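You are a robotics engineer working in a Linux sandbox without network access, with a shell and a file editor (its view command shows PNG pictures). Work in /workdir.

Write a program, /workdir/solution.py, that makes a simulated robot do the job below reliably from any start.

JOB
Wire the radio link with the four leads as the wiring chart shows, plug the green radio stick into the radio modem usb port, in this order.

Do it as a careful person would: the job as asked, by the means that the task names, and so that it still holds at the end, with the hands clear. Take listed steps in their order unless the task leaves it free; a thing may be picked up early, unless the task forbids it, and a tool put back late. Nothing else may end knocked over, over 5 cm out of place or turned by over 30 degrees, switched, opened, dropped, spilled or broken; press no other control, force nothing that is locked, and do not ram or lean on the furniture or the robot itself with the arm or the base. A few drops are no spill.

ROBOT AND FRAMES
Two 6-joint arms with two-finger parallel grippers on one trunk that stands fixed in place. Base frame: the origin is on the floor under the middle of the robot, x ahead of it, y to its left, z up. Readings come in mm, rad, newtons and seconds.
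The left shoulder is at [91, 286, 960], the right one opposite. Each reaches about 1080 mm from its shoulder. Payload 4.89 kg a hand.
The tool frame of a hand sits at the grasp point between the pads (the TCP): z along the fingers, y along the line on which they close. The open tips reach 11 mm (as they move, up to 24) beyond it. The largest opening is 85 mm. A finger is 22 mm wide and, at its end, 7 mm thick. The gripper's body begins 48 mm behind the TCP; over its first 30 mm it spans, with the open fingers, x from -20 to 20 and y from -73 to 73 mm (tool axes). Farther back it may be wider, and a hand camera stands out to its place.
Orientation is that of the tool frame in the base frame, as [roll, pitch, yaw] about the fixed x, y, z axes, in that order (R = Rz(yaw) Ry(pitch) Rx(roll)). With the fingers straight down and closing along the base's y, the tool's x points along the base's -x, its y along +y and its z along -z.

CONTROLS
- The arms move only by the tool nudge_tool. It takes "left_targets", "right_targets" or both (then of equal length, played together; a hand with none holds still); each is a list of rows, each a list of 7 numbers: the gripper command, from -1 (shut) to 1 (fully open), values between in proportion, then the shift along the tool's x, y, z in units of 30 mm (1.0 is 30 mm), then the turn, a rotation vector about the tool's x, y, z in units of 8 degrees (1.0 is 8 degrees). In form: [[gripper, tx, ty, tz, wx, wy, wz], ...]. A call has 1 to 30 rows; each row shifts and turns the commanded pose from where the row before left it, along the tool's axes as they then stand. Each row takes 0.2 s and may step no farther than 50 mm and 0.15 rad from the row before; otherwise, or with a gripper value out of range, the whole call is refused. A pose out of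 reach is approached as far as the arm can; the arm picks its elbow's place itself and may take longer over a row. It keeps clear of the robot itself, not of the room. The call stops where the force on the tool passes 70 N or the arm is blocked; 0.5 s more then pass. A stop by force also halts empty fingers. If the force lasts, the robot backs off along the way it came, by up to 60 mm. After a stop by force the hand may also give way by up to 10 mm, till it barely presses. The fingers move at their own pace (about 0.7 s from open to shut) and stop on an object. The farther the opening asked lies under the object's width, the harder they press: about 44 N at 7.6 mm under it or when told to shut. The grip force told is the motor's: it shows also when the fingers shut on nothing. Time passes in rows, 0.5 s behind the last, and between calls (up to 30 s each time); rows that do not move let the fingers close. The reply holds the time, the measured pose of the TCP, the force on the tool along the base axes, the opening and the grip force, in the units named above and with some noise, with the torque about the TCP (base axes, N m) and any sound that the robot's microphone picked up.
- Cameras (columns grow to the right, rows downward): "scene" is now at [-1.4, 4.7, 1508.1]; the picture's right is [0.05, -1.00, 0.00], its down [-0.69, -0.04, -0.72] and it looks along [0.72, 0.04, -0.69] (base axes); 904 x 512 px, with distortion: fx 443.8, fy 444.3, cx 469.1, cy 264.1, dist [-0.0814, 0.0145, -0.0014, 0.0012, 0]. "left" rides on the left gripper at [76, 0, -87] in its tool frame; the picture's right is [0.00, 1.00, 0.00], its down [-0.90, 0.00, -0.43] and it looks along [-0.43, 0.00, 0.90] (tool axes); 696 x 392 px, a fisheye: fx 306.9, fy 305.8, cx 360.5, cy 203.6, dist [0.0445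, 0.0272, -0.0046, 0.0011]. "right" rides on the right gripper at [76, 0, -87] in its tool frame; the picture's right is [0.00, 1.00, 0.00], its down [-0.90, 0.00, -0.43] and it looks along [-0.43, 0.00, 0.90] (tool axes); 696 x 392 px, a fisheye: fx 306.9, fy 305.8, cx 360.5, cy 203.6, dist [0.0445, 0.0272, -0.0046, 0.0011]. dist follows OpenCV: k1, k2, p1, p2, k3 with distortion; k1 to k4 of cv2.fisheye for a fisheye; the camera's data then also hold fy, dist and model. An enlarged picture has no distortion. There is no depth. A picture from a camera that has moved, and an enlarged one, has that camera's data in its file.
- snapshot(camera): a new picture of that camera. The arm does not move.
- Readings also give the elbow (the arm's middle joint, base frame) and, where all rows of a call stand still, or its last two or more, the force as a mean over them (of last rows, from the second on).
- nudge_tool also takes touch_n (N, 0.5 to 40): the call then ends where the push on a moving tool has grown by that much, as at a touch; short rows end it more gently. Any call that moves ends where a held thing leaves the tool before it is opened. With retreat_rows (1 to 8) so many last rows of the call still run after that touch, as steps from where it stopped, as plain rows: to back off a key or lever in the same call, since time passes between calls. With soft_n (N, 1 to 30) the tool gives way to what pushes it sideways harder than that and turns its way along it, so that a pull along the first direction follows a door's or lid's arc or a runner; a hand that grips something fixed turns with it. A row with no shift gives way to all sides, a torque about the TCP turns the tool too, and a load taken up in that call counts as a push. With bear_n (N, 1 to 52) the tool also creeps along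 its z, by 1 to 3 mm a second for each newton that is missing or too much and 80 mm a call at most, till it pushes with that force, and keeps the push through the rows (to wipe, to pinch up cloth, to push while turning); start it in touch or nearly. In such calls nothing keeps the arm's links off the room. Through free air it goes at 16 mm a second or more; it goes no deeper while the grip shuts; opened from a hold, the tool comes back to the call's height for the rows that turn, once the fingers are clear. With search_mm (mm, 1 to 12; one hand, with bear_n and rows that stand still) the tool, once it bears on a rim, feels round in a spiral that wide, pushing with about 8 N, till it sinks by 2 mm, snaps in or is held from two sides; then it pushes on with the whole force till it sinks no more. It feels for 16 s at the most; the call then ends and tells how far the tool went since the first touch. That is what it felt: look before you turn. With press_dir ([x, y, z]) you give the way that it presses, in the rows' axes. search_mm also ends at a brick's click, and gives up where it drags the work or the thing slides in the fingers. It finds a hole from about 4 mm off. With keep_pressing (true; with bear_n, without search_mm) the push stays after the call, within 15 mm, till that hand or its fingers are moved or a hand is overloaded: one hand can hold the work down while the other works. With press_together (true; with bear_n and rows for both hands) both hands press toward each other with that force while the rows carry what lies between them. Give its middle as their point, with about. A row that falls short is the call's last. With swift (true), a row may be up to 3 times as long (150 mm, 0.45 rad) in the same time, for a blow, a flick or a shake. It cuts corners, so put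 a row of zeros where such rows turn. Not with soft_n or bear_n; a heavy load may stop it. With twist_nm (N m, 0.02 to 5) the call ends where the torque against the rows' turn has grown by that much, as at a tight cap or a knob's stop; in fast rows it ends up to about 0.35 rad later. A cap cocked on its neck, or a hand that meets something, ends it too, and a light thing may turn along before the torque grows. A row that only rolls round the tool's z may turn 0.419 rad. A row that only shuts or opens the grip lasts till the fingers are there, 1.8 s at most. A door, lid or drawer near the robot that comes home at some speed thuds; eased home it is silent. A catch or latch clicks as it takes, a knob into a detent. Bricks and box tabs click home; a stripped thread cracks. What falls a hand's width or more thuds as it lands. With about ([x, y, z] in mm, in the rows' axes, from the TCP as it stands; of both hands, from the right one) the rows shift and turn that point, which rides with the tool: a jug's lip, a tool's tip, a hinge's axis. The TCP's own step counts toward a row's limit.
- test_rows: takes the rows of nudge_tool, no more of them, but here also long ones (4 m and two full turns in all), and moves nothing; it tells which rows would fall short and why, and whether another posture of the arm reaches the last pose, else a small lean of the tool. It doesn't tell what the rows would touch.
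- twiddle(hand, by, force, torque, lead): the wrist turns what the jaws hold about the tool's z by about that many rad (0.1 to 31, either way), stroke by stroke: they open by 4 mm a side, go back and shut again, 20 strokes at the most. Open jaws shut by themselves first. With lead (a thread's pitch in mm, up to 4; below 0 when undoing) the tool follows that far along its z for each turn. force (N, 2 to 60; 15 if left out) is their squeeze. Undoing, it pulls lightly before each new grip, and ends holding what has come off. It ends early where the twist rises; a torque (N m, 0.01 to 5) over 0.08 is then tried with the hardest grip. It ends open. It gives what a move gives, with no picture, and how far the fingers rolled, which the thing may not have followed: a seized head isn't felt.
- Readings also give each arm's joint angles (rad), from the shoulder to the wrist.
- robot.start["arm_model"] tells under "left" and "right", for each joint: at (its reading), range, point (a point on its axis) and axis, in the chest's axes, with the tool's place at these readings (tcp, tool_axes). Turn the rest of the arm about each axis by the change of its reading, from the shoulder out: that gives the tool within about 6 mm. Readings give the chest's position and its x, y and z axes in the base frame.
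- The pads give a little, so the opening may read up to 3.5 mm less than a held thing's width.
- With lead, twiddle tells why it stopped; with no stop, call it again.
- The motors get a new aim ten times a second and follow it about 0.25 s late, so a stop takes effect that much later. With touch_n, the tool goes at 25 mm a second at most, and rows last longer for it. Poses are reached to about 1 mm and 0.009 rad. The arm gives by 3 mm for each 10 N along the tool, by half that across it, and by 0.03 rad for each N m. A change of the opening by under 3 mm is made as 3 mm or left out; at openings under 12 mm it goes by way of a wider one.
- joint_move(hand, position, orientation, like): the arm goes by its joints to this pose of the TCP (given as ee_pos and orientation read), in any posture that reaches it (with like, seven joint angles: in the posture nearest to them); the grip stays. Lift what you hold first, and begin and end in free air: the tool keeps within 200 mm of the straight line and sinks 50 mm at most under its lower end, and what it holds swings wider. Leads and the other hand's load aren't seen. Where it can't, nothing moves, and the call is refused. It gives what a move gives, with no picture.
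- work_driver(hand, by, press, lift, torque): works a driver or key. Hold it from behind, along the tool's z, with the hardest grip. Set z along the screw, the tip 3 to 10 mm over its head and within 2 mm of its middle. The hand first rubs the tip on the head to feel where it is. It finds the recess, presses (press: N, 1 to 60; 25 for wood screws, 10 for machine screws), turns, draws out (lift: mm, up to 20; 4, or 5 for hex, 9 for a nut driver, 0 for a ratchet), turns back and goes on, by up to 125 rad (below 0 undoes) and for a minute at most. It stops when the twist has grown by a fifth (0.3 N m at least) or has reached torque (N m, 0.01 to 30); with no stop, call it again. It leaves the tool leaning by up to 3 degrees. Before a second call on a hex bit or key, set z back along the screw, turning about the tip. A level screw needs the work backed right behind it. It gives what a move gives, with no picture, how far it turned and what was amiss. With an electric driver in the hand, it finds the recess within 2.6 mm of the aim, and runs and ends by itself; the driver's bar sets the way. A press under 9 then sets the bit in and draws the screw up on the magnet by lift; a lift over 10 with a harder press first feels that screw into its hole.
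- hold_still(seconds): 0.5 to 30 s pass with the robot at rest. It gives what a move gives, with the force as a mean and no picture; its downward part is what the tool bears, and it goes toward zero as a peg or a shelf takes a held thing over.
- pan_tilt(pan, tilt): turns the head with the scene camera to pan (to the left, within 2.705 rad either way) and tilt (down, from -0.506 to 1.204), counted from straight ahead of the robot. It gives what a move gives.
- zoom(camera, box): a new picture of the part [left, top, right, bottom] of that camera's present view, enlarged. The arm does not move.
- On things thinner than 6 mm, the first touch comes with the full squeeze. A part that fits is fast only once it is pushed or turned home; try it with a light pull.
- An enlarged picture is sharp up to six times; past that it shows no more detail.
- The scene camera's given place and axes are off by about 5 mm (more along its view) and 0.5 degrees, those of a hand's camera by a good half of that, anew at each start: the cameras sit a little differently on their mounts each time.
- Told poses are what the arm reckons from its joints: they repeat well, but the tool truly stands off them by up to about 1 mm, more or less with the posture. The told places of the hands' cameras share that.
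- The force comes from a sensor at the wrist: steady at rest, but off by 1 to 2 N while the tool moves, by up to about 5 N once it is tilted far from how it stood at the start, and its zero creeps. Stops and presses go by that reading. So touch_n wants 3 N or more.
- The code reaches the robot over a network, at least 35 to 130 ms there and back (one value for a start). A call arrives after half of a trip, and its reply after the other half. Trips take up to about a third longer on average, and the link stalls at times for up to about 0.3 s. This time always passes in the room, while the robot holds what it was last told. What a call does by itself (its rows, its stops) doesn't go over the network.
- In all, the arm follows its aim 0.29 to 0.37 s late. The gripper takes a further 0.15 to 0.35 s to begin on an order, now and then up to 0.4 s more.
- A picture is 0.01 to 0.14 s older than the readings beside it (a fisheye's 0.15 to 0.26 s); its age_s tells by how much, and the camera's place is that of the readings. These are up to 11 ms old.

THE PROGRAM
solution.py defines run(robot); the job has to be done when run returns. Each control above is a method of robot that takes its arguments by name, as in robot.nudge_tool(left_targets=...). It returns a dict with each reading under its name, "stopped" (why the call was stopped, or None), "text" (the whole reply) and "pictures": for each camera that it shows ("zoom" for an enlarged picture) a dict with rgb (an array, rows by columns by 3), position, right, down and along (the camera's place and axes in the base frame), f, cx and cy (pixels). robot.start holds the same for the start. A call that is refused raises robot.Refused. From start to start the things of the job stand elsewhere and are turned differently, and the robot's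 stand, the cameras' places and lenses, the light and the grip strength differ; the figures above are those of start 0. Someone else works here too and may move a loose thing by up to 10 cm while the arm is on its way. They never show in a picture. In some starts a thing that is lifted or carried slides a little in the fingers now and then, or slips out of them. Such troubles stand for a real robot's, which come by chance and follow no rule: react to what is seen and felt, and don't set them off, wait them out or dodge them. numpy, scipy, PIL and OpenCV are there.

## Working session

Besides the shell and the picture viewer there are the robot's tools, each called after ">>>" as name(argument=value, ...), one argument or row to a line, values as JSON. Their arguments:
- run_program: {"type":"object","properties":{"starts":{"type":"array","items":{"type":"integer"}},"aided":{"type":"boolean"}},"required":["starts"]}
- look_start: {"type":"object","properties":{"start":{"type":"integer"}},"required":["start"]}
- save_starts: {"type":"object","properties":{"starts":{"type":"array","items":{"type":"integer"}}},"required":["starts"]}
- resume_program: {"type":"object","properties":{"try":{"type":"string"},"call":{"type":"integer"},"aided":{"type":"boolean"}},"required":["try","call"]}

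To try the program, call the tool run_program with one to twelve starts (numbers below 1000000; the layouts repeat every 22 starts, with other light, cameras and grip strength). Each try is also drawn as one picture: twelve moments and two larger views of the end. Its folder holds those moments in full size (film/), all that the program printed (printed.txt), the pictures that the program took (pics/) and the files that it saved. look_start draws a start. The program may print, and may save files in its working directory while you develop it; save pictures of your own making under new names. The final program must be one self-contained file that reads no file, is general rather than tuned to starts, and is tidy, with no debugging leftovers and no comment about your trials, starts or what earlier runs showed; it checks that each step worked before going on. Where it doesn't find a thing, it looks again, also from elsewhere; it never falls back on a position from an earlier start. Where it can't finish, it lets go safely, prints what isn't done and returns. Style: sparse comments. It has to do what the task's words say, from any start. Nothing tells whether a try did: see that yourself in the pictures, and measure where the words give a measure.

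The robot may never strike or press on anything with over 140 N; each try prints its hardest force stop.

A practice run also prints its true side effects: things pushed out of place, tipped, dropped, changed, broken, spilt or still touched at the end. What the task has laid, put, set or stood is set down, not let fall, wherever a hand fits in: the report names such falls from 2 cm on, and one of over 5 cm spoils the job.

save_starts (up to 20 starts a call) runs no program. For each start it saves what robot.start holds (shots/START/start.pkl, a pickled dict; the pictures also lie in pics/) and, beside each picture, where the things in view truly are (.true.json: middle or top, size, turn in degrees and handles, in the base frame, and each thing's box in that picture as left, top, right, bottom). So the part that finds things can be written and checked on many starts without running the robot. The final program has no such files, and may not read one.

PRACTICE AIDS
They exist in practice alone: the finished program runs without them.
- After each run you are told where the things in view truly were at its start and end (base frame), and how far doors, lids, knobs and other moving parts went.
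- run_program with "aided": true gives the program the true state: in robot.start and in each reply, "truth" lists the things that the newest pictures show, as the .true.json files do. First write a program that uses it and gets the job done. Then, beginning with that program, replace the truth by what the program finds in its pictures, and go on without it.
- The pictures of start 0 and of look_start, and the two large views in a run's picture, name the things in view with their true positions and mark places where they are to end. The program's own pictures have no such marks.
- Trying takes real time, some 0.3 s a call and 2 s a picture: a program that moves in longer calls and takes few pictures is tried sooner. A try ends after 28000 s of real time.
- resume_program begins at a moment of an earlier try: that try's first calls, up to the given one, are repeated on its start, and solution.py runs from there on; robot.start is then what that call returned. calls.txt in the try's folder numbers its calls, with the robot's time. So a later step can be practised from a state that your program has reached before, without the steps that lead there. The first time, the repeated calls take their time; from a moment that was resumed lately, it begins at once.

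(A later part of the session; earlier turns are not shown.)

```bash
cd /workdir && sed -n 1465,1694p solution.py; ls runs/046_start132/pics | grep png | tr '\n' ' ' | head -c 3000; cat mont.py seq.py
```

```text
    def shoving(self, colour, plug):
        """The same as drawing, for a push on one of the plug's ends with the fingers shut."""
        heading = np.arctan2(plug.p[1] - open_lane(plug), plug.p[0] + 130)
        end = 0 if abs(wrap(heading - plug.heading)) < np.pi / 2 else np.pi
        steer, best = np.clip(wrap(plug.heading + end - heading) / 2.5, -0.2, 0.2), (-np.inf, None)
        for veer, hand, lean, tilt, skew in itertools.product((0, -0.25), self.hands, np.arange(0, 0.7, 0.08),
                                                              (0, 0.1, -0.1, 0.2, 0.32), (0, 0.12, -0.12, 0.3, -0.3, 0.5)):
            fuss = 5 * lean + 6 * abs(tilt) + 12 * abs(skew) + 25 * abs(veer)
            stroke = -STROKE * unit(end + steer + veer + np.clip(skew, -0.12, 0.12))
            if 8 - fuss > best[0] and plug(stroke)[1] < max(plug.p[1], BENCH_LEFT - 40):
                grip = behind(colour, end, lean, tilt, skew)
                room = self.cell.room(hand.arm, sliding(plug, grip, stroke), 0)
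                if room > 2 and min(room, 8) - fuss > best[0]:
                    best = min(room, 8) - fuss, (hand, 0, grip, stroke)
        return best[1]

    def take(self, colour, plug, port, discs):
        """Grips the plug and tells with which hand; where that has little room, first slides the plug into the open."""
        for _ in range(30):
            roomy = colour != "green" and finger_room(discs, plug.p, plug.heading, OPEN) > 3
            opening, guess = OPEN if roomy else round(2 * SHAPES[colour].half[1]) + 12, plug
            room, hand, grip = self.taking(colour, plug, port, opening)
            flat = lying(colour, plug)
            slide = room < 3.5 and (self.drawing(colour, flat, opening) or self.shoving(colour, flat))
            if slide:
                hand, opening, grip, stroke = slide
            elif room < 0.5:
                raise Trouble(f"no hand can get at the {colour} plug")
            hand.arm.opening = opening
            plug = hand.hover_over(colour, guess, grip)
            if plug is None:
                self.phantoms[colour].append(guess.p)
                raise Trouble(f"the {colour} plug is not where it was seen")
            off = np.linalg.norm(plug.p - guess.p) + 40 * np.linalg.norm(rotvec(plug.R @ guess.R.T))
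            if off > (3 if slide else np.clip(room - 3, 2.5, 14)):
                continue
            if not slide:
                hand.close_on(colour, plug, grip)
                return hand
            plug = hand.slide(colour, lying(colour, plug), grip, stroke)
        raise Trouble(f"the {colour} plug could not be brought within reach")

    def plug_in(self, colour, plug, port, discs):
        self.misses[colour] += 1
        hand = self.take(colour, plug, port, discs)
        self.unsure, self.checked = [(colour, port)], False
        hand.plug_in(port)
        self.unsure, self.misses[colour] = [], 0

    def clear_stick(self, stick, leads):
        """Sets the stick aside if it lies in the way of the leads; tells whether it did."""
        own = plug_discs("green", stick)
        discs = np.concatenate([self.loops()] + [lead.discs for lead in leads.values()])
        if not (touching(own, discs).any() or ((own[:, 0] < 0) & (own[:, 1] < ROW_LEFT - 25)).any()):
            return False
        hand = self.take("green", stick, STICK_PORT, discs)
        places = [Pose([x, y, stick.p[2]]) for x in range(-20, -240, -20) for y in (ROW_LEFT + 85, ROW_LEFT + 60)]
        places = [place for place in places if self.cell.room(hand.arm, [place * hand.grip.inv()], 32) > 4]
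        hand.set_down(max(places, default=stick, key=lambda place: min(
            15, *(finger_room(discs, place([x, 0, 0]), 0, 32) for x in range(-40, 31, 10)))))
        return True

    def slots_key(self, hand, flip, side):
        return hand.arm.side, flip, 20 * np.ceil(side / 20 - 0.5), bool(self.cell.plugged)

    def free_slots(self, hand, flip, side):
        key = self.slots_key(hand, flip, side)
        if key not in self.slots:
            self.slots[key] = [s for s in SLOTS
                               if cord_path(self.cell, hand.arm, laying(self.cell, s, key[2] + 10), flip - np.pi / 2)]
        return [s for s in self.slots[key] if SLOTS[0] + splay(side) <= s <= SLOTS[-1] - splay(side)]

    def lifts(self, lead, discs):
        """The ways of lifting a lead, one for each hand and each way round of it."""
        found, pinches = [], lead.pinches(discs, self.bad_pinches[lead.colour])
        for hand, flip in itertools.product(self.hands, (0, np.pi)):
            for point, heading, side in pinches[:24:3]:
                lift = cord_path(self.cell, hand.arm, lifting(self.cell, lead, point, side), heading + flip)
                if lift:
                    found.append((side, hand, flip, point, heading + flip, lift))
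                    break
        return sorted(found, key=lambda f: f[0])

    def sort(self, plan, leads, fixed):
        """Moves one lead if they don't all lie in front of their ports yet and that gets on; tells whether it did."""
        middles = {c: np.mean([PORTS[port][0][1] for port in WIRING[c]]) for c in LEADS}
        row = sorted(LEADS, key=middles.get)
        homes = dict(zip(row, np.linspace(middles[row[0]] - 8, middles[row[-1]] + 8, len(row))))
        covers = [(top, under) for top, under in itertools.permutations(leads, 2)
                  if leads[under].lies_under(plan, leads[top])]

        def others(colour, without=()):
            return np.concatenate([fixed] + [lead.discs for c, lead in leads.items() if c != colour and c not in without])

        ready = [c for c, lead in leads.items() if self.laid_home[c] > 2 or not self.misses[c] > 1
                 and lead.ready(homes[c], others(c)) and not any(c in pair for pair in covers)]
        if len(ready) == len(leads) or self.gathered > 3 or sum(map(len, self.laid.values())) > 24:
            self.gathered = 0
            return False
        lifts = {c: self.lifts(lead, others(c, [top for top, under in covers if under == c])) for c, lead in leads.items()}
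        slots = {c: {s: splay(side) for side, hand, flip, *_ in lifts[c][::-1] for s in self.free_slots(hand, flip, side)
                     if self.laid[c][-3:].count(s) < 2} for c in leads}
        ranges = [self.free_slots(hand, flip, CORD_LENGTH / 2) for hand in self.hands for flip in (0, np.pi)]
        slots.update({slot: {s: 0 for one in ranges if slot in one for s in one} for slot in SLOTS})
        near = fixed[fixed[:, 0] < -85]
        blocked = [(y - radius, y + radius) for _, y, radius in near]
        spans = {c: np.clip(lead.span, homes[c] - 70, homes[c] + 70) if c in ready else lead.span
                 for c, lead in leads.items()}
        moves = sorting(spans, covers, homes, ready, slots, blocked)
        self.gathered = 0 if moves else self.gathered + 1
        moves = moves or gathering(spans, covers, ready, slots, blocked)
        if not moves:
            raise Trouble("no lead can be lifted")
        colour, slot = moves[0]
        self.move_lead(colour, slot, lifts[colour])
        self.laid_home[colour] += abs(slot - homes[colour]) <= HOME_SLACK
        self.laid[colour].append(slot)
        self.misses[colour] = 0
        return True

    def move_lead(self, colour, slot, lifts):
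        lifts = [(side, hand, flip, *rest) for side, hand, flip, *rest in lifts if slot in self.free_slots(hand, flip, side)]
        for (side, hand, flip, point, heading, lift), cramped in itertools.product(lifts, range(5)):
            lay = cord_path(self.cell, hand.arm, laying(self.cell, slot, side, cramped), flip - np.pi / 2)
            if lay and hand.arm.can_follow([self.cell.bench * tool for tool in lift + lay]):
                self.bad_pinches[colour].append(point)
                hand.transfer(colour, point, heading, lift, lay)
                self.bad_pinches[colour].clear()
                return
        for side, hand, flip, point, *_ in lifts:
            key = self.slots_key(hand, flip, side)
            self.slots[key] = [s for s in self.slots[key] if s != slot]
            self.bad_pinches[colour].append(point)
        raise Trouble(f"the {colour} lead can't be moved within the arms' reach")

    def wire_step(self):
        plan = self.cell.overview()
        plugs = {c: self.find(plan, c, len(self.open_ports(c)), BENCH_SPOTS) for c in LEADS if self.open_ports(c)}
        leads = {c: Lead(plan, c, found) for c, found in plugs.items() if len(self.open_ports(c)) == 2}
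        sticks = [plug for fit, plug in plan.find("green", 1) if fit > 0.48 and STICK_PORT not in self.cell.plugged]
        fixed = np.concatenate([self.loops()] + [plug_discs("green", stick) for stick in sticks])
        if len(leads) == len(plugs) and (any(self.clear_stick(s, leads) for s in sticks) or self.sort(plan, leads, fixed)):
            return
        colour = min(plugs, key=lambda c: len(self.open_ports(c)))
        plug = max(plugs[colour], key=lambda plug: plug.p[1])
        discs = np.concatenate([fixed] + [lead.discs for c, lead in leads.items() if c != colour])
        self.plug_in(colour, plug, self.open_ports(colour)[0], discs)

    def stick_step(self):
        plan = self.cell.overview()
        self.plug_in("green", self.find(plan, "green", 1, STICK_SPOTS)[0], STICK_PORT, self.loops())

    def missing(self):
        return [(colour, port) for colour, port in STEPS if port not in self.cell.plugged]

    def check(self, colour, port):
        """Looks whether the plug sits in its port, and pushes it home if it stands out."""
        cell, hand = self.cell, self.hands_for(colour, port)[0]
        hand.arm.opening = round(2 * SHAPES[colour].half[1]) + 12
        for lean in (LEANS[0], LEANS[-1]):
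            grip = grip_of(colour, lean)
            cell.travel(hand.arm, (seat(colour, port) * grip.inv()).shifted(UP * HOVER))
            out = hand.inspect(colour, port)
            if out is not None or hand.sees_empty(port):
                cell.plugged.pop(port, None)
                break
        if out is None:
            return
        if out < (PLAINLY_OUT if port in self.pushed_again else MAYBE_OUT):
            cell.plugged[port] = colour
            return
        self.unsure.append((colour, port))
        hand.close_on(colour, seat(colour, port).shifted([-out, 0, 0]), grip)
        if not hand.push_home(port):
            if port in self.pushed_again:
                raise Trouble(f"the {colour} plug did not click into {port}")
            hand.let_go()
        self.pushed_again.add(port)

    def step(self):
        """Does the next thing; tells whether any was left."""
        missing = self.missing()
        wired = all(colour == "green" for colour, _ in missing)
        if any(hand.arm.popped for hand in self.hands) or wired and not self.checked:
            self.unsure, self.checked = [step for step in STEPS if step not in missing or step in self.unsure], True
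            for hand in self.hands:
                hand.arm.popped = False
        if self.unsure:
            self.check(*self.unsure.pop(0))
        elif missing:
            self.stick_step() if wired else self.wire_step()
        else:
            return False
        return True

    def work(self):
        self.cell.survey()
        setbacks, tidy = 0, True
        for _ in range(130):
            try:
                if not tidy:
                    self.let_go()
                tidy = True
                if not self.step():
                    break
            except (Trouble, self.cell.robot.Refused) as trouble:
                print("Setback:", trouble)
                setbacks, tidy = setbacks + 1, False
                if setbacks > 14:
                    break

    def let_go(self):
        for hand in self.hands:
            hand.give_up()

    def withdraw(self):
        self.let_go()
        for arm in self.cell.arms.values():
            self.cell.go_home(arm)


def run(robot):
    job = Job(robot)
    for part in (job.work, job.withdraw):
        try:
            part()
        except Exception as trouble:
            print("Stopped:", trouble)
    for colour, port in job.missing():
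        print(f"Not done: {colour} plug into {port}")
000_left.png 000_right.png 000_scene.png 004_scene.png 005_zoom.png 006_zoom.png 007_zoom.png 010_left.png 012_left.png 015_left.png 017_left.png 020_left.png 024_right.png 026_right.png 029_right.png 031_right.png 034_right.png 036_zoom.png 037_zoom.png 039_zoom.png 044_zoom.png 057_zoom.png 058_zoom.png 059_zoom.png 063_zoom.png 078_zoom.png 079_zoom.png 080_zoom.png 084_zoom.png 097_zoom.png 098_zoom.png 099_zoom.png 103_zoom.png 115_zoom.png 116_zoom.png 117_zoom.png 121_zoom.png 133_zoom.png 134_zoom.png 135_zoom.png 138_zoom.png 151_zoom.png 152_zoom.png 153_zoom.png 156_zoom.png 167_zoom.png 168_zoom.png 169_zoom.png 172_zoom.png 179_zoom.png 181_zoom.png 183_zoom.png 193_zoom.png 194_zoom.png 195_zoom.png 197_zoom.png 207_zoom.png 208_zoom.png 209_zoom.png 211_zoom.png 221_zoom.png 222_zoom.png 223_zoom.png 225_zoom.png 235_zoom.png 236_zoom.png 237_zoom.png 239_zoom.png 249_zoom.png 250_zoom.png 251_zoom.png 253_zoom.png 262_zoom.png 263_zoom.png 264_zoom.png 267_zoom.png 276_zoom.png 277_zoom.png 278_zoom.png 280_zoom.png 290_zoom.png 291_zoom.png 292_zoom.png 294_zoom.png 303_zoom.png 304_zoom.png 305_zoom.png 308_zoom.png 317_zoom.png 318_zoom.png 319_zoom.png 321_zoom.png 329_zoom.png 331_zoom.png 333_zoom.png 339_zoom.png 341_zoom.png 347_zoom.png 349_zoom.png 354_zoom.png 356_zoom.png 362_zoom.png 364_zoom.png 373_zoom.png 374_zoom.png 376_zoom.png 377_zoom.png 378_zoom.png 380_zoom.png 382_zoom.png 390_zoom.png 392_zoom.png 394_zoom.png 403_zoom.png 404_zoom.png 405_zoom.png 407_zoom.png 415_zoom.png 417_zoom.png 419_zoom.png 427_zoom.png 428_zoom.png 429_zoom.png 431_zoom.png 438_zoom.png 441_zoom.png 443_zoom.png 452_zoom.png 453_zoom.png 454_zoom.png 456_zoom.png 458_zoom.png 465_zoom.png 467_zoom.png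 469_zoom.png 480_zoom.png 481_zoom.png 482_zoom.png 484_zoom.png 491_zoom.png 493_zoom.png 495_zoom.png 505_zoom.png 506_zoom.png 507_zoom.png 509_zoom.png 516_zoom.png 518_zoom.png 520_zoom.png 529_zoom.png 530_zoom.png 531_zoom.png 534_zoom.png 541_zoom.png 543_zoom.png 545_zoom.png 555_zoom.png 557_zoom.png 559_zoom.png 561_zoom.png 563_zoom.png 566_zoom.png 568_zoom.png 571_zoom.png 573_zoom.png 574_zoom.png 575_zoom.png 577_left.png 579_zoom.png 586_zoom.png 589_zoom.png 591_zoom.png 600_zoom.png 602_zoom.png 604_zoom.png 606_zoom.png 608_zoom.png 612_zoom.png 614_zoom.png 616_zoom.png 619_zoom.png import cv2,numpy as np,sys,glob
def mont(ims,cols,out,labels=None,w=None):
    w=w or ims[0].shape[1]; h=int(round(w*ims[0].shape[0]/ims[0].shape[1]))
    o=[]
    for i,im in enumerate(ims):
        s=min(w/im.shape[1],h/im.shape[0]); t=cv2.resize(im,None,fx=s,fy=s,interpolation=cv2.INTER_AREA if s<1 else cv2.INTER_CUBIC)[:h,:w]
        if t.ndim==2: t=cv2.cvtColor(t,cv2.COLOR_GRAY2BGR)
        c=np.zeros((h,w,3),np.uint8); c[:t.shape[0],:t.shape[1]]=t
        if labels: cv2.putText(c,str(labels[i]),(4,16),0,0.5,(255,0,255),1)
        o.append(c)
    while len(o)%cols: o.append(o[0]*0)
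    cv2.imwrite(out,np.vstack([np.hstack(o[i:i+cols]) for i in range(0,len(o),cols)]))
if __name__=='__main__':
    run=glob.glob(f'runs/{sys.argv[1]}*')[0]; cols=int(sys.argv[2]); w=int(sys.argv[3])
    fs=[f for n in sys.argv[4:] for f in sorted(glob.glob(f'{run}/pics/{int(n):03d}_*.png'))]
    mont([cv2.imread(f) for f in fs],cols,'v/a.png',[f.split('/')[-1][:-4] for f in fs],w)
# seq.py RUN : pictures of a run with time-less labels (S = scene zoom, h = hand)
import sys,glob,json,os
for name in sys.argv[1:]:
    fs=sorted(glob.glob(f'runs/{name}/pics/*zoom.json'),key=lambda f:int(os.path.basename(f).split('_')[0]))
    print(name,' '.join(('S' if json.load(open(f))['position'][2]>1400 else '')+os.path.basename(f).split('_')[0] for f in fs))
```

```bash
cd /workdir && python3 mont.py 046_start132 4 400 195 197 211 225 239 253 267 280 294 308 321 329 331 333 339 341 347 349 364 373
```

```text
(no output)
```

View /workdir/v/a.png

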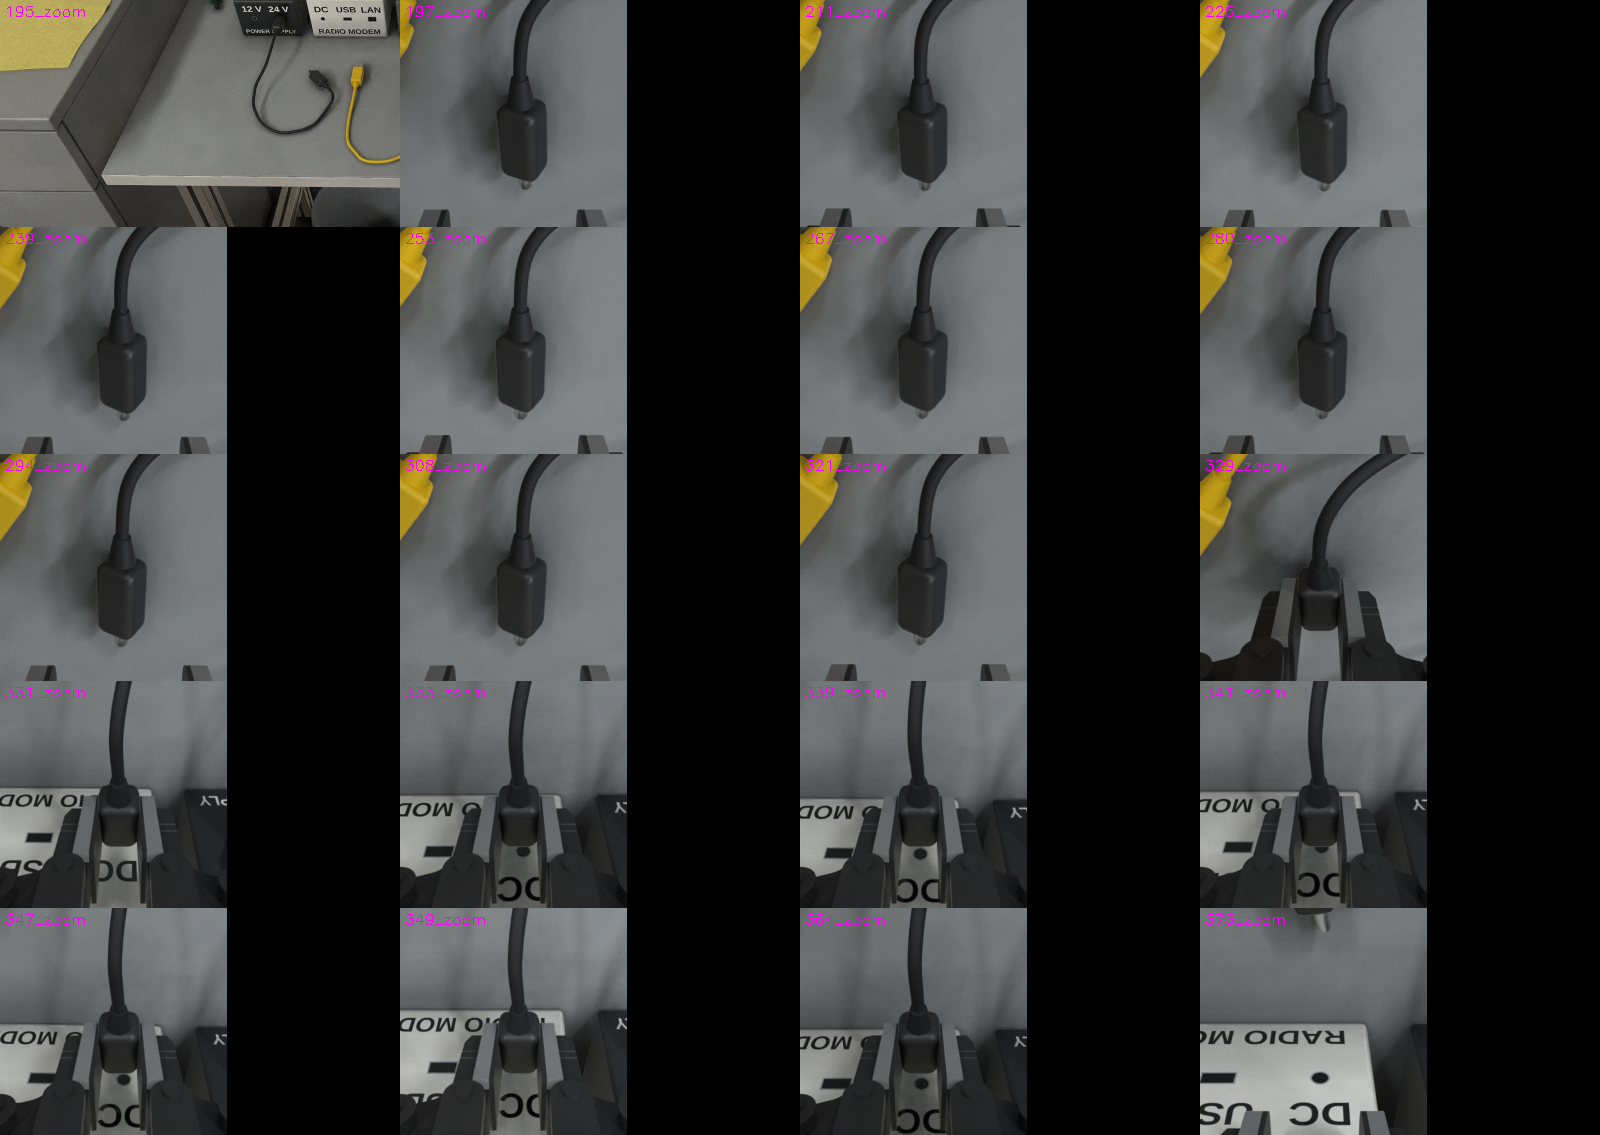

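```bash
cd /workdir && python3 mont.py 046_start132 5 320 172 179 181 183 321 329 333 341 349 356 378 380 382 390 394; cp v/a.png v/b.png; python3 seq.py 046_start147 046_start146; sed -n 284,350p runs/046_start132/calls.txt | tr '\n' ';'
```

```text
046_start147 S005 S006 S007 S036 S037 S038 043 S056 S057 S058 062 S075 S076 S077 081 S095 S096 S097 101 S113 S114 S115 118 S131 S132 S133 136 S148 S149 S150 152 159 162 164 S173 S174 S175 178 185 187 190 196 198 204 206 210 213 218 220 231 232 S234 S235 S236 238 240 248 250 252 S261 S262 S263 266 273 275 277 S286 S287 S288 291 298 300 302 S311 S312 S313 317 S329 S330 S331 334 S346 S347 S348 350 352 359 361 363 S373 S374 S375 377 384 386 388 S398 S399 S400 402 409 411 413 S423 S424 S425 427 434 436 438 447 449 452 454 456 459 461 463 S465 S466 S467 471 473 482 484 486 495 497 504 507 509 517 519 521 523 525 529 531 533 536
046_start146 S005 S006 S007 S036 S037 S038 042 S056 S057 S058 071 072 074 075 S077 S078 S079 095 S107 S108 S109 122 S135 S136 S137 149 S161 S162 S163 166 173 S180 S181 S182 193 194 196 197 S199 S200 S201 214 S226 S227 S228 232 S243 S244 S245 248 S259 S260 S261 264 S276 S277 S278 280 282 289 291 293 S303 S304 S305 307 314 316 319 S328 S329 S330 332 339 342 344 S353 S354 S355 357 364 367 369 S378 S379 S380 383 S395 S396 S397 400 S411 S412 S413 415 421 423 425 S435 S436 S437 439 446 448 450 S460 S461 S462 464 471 473 475 S484 S485 S486 488 496 498 500 510 512 514 516 518 521 523 525 S528 S529 S530 532 539 541 543 551 553 555 557 559 564 566 568 571
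284 672.5 s nudge_tool;285 674.1 s nudge_tool;286 675.5 s nudge_tool;287 675.6 s zoom;288 682.6 s nudge_tool;289 682.7 s zoom;290 684.3 s nudge_tool;291 684.4 s zoom;292 685.5 s nudge_tool;293 686.5 s nudge_tool;294 688.3 s nudge_tool;295 705.3 s nudge_tool;296 706.8 s nudge_tool;297 707.0 s zoom;298 708.1 s nudge_tool;299 708.2 s zoom;300 709.3 s nudge_tool;301 710.3 s nudge_tool;302 727.9 s nudge_tool;303 729.5 s nudge_tool;304 729.6 s zoom;305 730.9 s nudge_tool;306 731.0 s zoom;307 732.2 s nudge_tool;308 733.2 s nudge_tool;309 751.0 s nudge_tool;310 752.5 s nudge_tool;311 752.6 s zoom;312 753.9 s nudge_tool;313 754.0 s zoom;314 755.1 s nudge_tool;315 756.1 s nudge_tool;316 767.8 s nudge_tool;317 769.2 s nudge_tool;318 769.4 s zoom;319 770.5 s nudge_tool;320 770.6 s zoom;321 771.7 s nudge_tool;322 777.9 s nudge_tool;323 779.3 s nudge_tool;324 781.4 s nudge_tool;325 783.9 s nudge_tool;326 785.3 s nudge_tool;327 786.9 s nudge_tool;328 788.5 s nudge_tool;329 788.6 s zoom;330 789.0 s zoom;331 793.0 s nudge_tool;332 793.1 s zoom;333 793.2 s zoom;334 793.4 s zoom;335 802.7 s nudge_tool;336 802.8 s zoom;337 804.6 s nudge_tool;338 804.8 s zoom;339 805.9 s nudge_tool;340 806.9 s nudge_tool;341 808.6 s nudge_tool;342 810.0 s nudge_tool;343 811.4 s nudge_tool;344 813.5 s nudge_tool;345 813.7 s zoom;346 818.7 s nudge_tool;347 818.8 s zoom;348 820.3 s nudge_tool;349 820.4 s zoom;350 821.5 s nudge_tool;
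```

View /workdir/v/b.png

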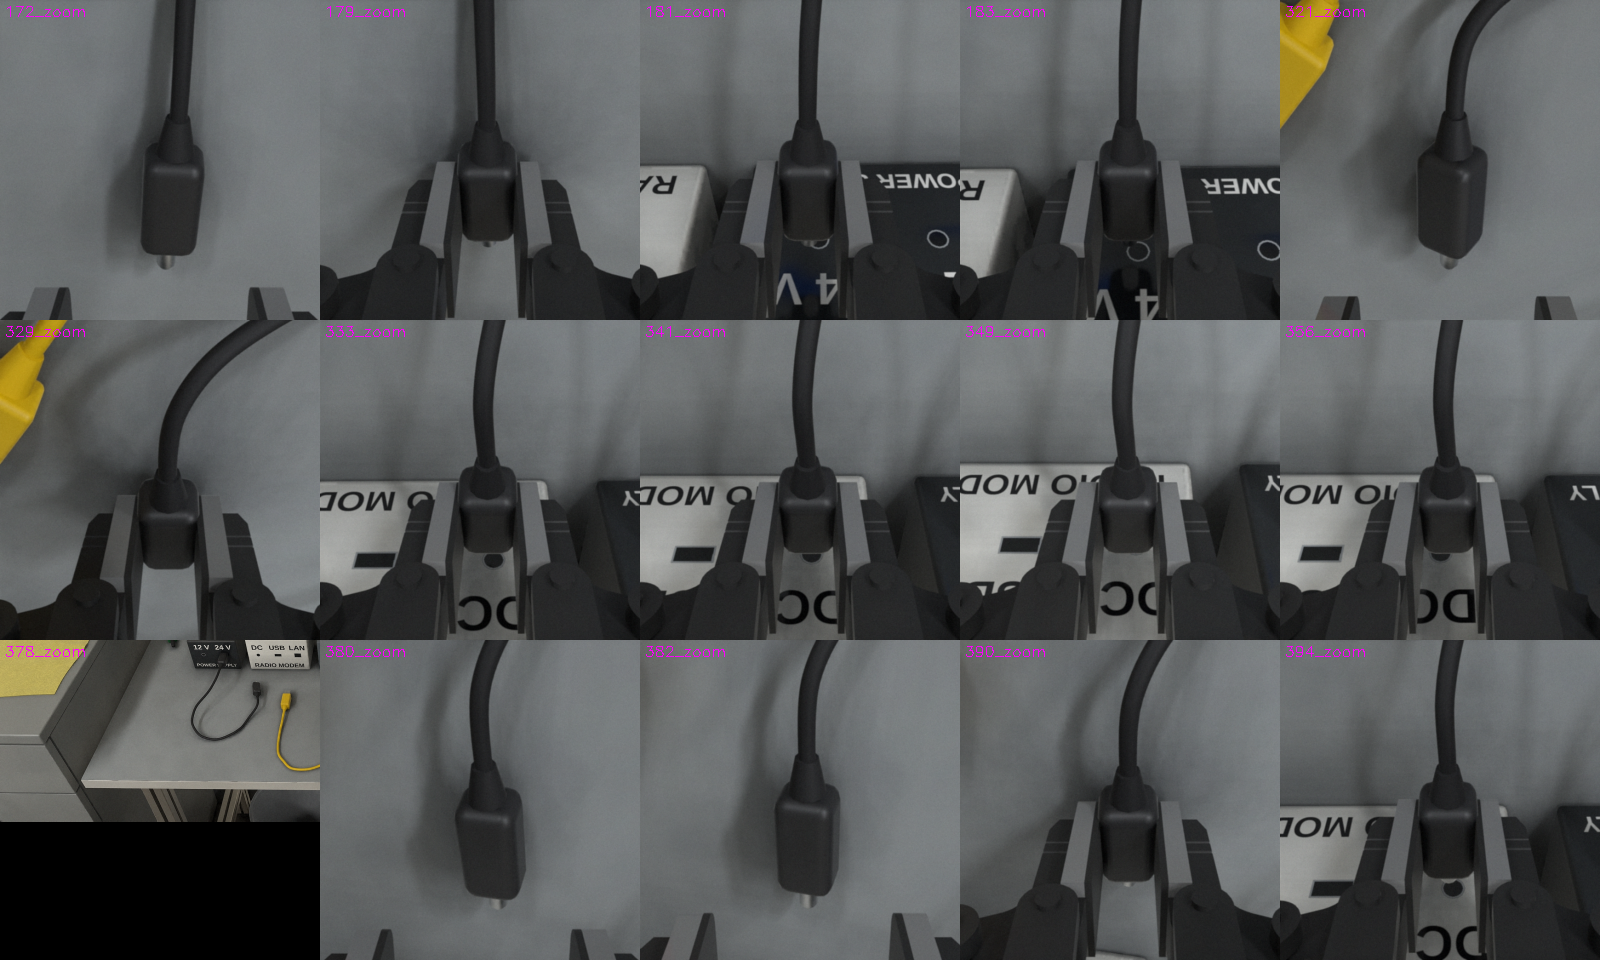

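```bash
cd /workdir && python3 mont.py 046_start147 5 320 175 178 185 187 190 198 206 213 220 236 238 240 248 250 252; cp v/a.png v/b.png;  python3 mont.py 046_start146 4 400 057 058 071 072 074 075 078 079 181 182 193 194 196 197 200 201; grep -n "def fit_plug" -A62 solution.py; grep -n "def lying" -A10 solution.py
```

```text
721:def fit_plug(view, colour, start, spread, hidden, least, resting):
722-    """Lays the plug's outline on the picture's edges, within spread of start; a resting plug rises as it tips.
723-
724-    Gives the pose and the share of the outline that matches, counting it as at least so many points long.
725-    """
726-    images = tints(log_colour(view.rgb, 0.7))
727-    spread, x, share = np.array(spread, float), np.zeros(6), 0.0
728-
729-    def placed(x):
730-        pose = start.varied(x * spread)
731-        return pose.shifted(UP * resting * SHAPES[colour].rise(pose.R))
732-
733-    def shifts(x, points, normals, pose):
734-        return ((view.project(placed(x)(points)) - view.project(pose(points))) * normals).sum(1)
735-
736-    loosest = np.argsort(spread * [1, 1, 1, 8, 25, 25])[-3:]
737-    for span in (1.0, 0.25):
738-        pose = placed(x)
739-        points, normals, steps, sharp = edge_lines(view, images, colour, pose, hidden, 14 * span)
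740-        if len(points) < 15:
741-            return start, 0.0
742-        sharp = ndimage.maximum_filter1d(np.clip(sharp, 0, 1), 13 if span == 1 else 7, axis=1)
743-        slopes = np.array([shifts(x + 0.05 * np.eye(6)[k], points, normals, pose) / 0.05 for k in loosest])
744-        trials = grid(*[np.linspace(-span, span, 19 if span == 1 else 11)] * 3).reshape(-1, 3)
745-        index = np.clip(np.round((trials @ slopes - steps[0]) * 10).astype(int), 0, len(steps) - 1)
746-        score = sharp[np.arange(len(points)), index].mean(1) - 0.02 * ((trials + x[loosest]) ** 2).sum(1)
747-        x[loosest] += trials[score.argmax()]
748-    for reach in (1.6, 1.0, 0.8):
749-        pose = placed(x)
750-        points, normals, steps, sharp = edge_lines(view, images, colour, pose, hidden, reach + 0.4)
751-        k = (sharp * np.maximum(1 - 0.6 * (steps / reach) ** 2, 0)).argmax(1)
752-        good = sharp[np.arange(len(k)), k] > 0.35
753-        if good.sum() < 12:
754-            return pose, 0.0
755-
756-        def misses(x):
757-            return shifts(x, points[good], normals[good], pose) - steps[k[good]]
758-
759-        def cost(x):
760-            e = misses(x) / (0.25 * reach)
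761-            return np.r_[0.5 * e / np.sqrt(1 + e * e / 2), 2 * x]
762-
763-        x = optimize.least_squares(cost, x).x
764-        share = (abs(misses(x)) < 0.5).sum() / max(len(points), least)
765-    if resting and colour in LEADS and back_to_front(view, images[colour], colour, placed(x)):
766-        share = 0.0
767-    return placed(x), share
768-
769-
770-SURVEY = {  # the port row's y, the hand's heading and its lean in degrees
771-    "left": ((60, 0, 45), (60, -20, 15), (200, -35, 40), (230, 35, 40), (300, 0, 10)),
772-    "right": ((40, 0, 45), (40, 20, 15), (-60, 35, 40), (-120, -35, 40), (-150, 0, 10)),
773-}
774-
775-
776-class Cell:
777-    """The robot at its bench. Poses are in the bench frame unless they come from an arm."""
778-
779-    def __init__(self, robot):
780-        self.robot = robot
781-        self.arms = {side: Arm(robot, side) for side in ("left", "right")}
782-        self.pictures = dict(robot.start["pictures"])
783-        self.mounts = {camera: np.zeros(6) for camera in self.pictures}
529:def lying(colour, plug, pitch=0.0):
530-    """A plug's pose put on the bench, flat or nose down by pitch."""
531-    shape, axes = SHAPES[colour], rot(UP * plug.heading) @ rot([0, pitch, 0])
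532-    return Pose([*plug.p[:2], shape.half[2] + shape.rise(axes)], axes)
533-
534-
535-def tints(image):
536-    """From a logarithmic picture, for each colour one that rises by about 1 from the bench to that colour."""
537-    r, g, b = np.moveaxis(image, -1, 0)
538-    return {"blue": (b - np.maximum(r, g)) / 0.42, "red": (r - np.maximum(g, b)) / 0.85,
539-            "yellow": (np.minimum(r, g) - b) / 0.8, "green": (g - np.maximum(r, b)) / 0.5,
```

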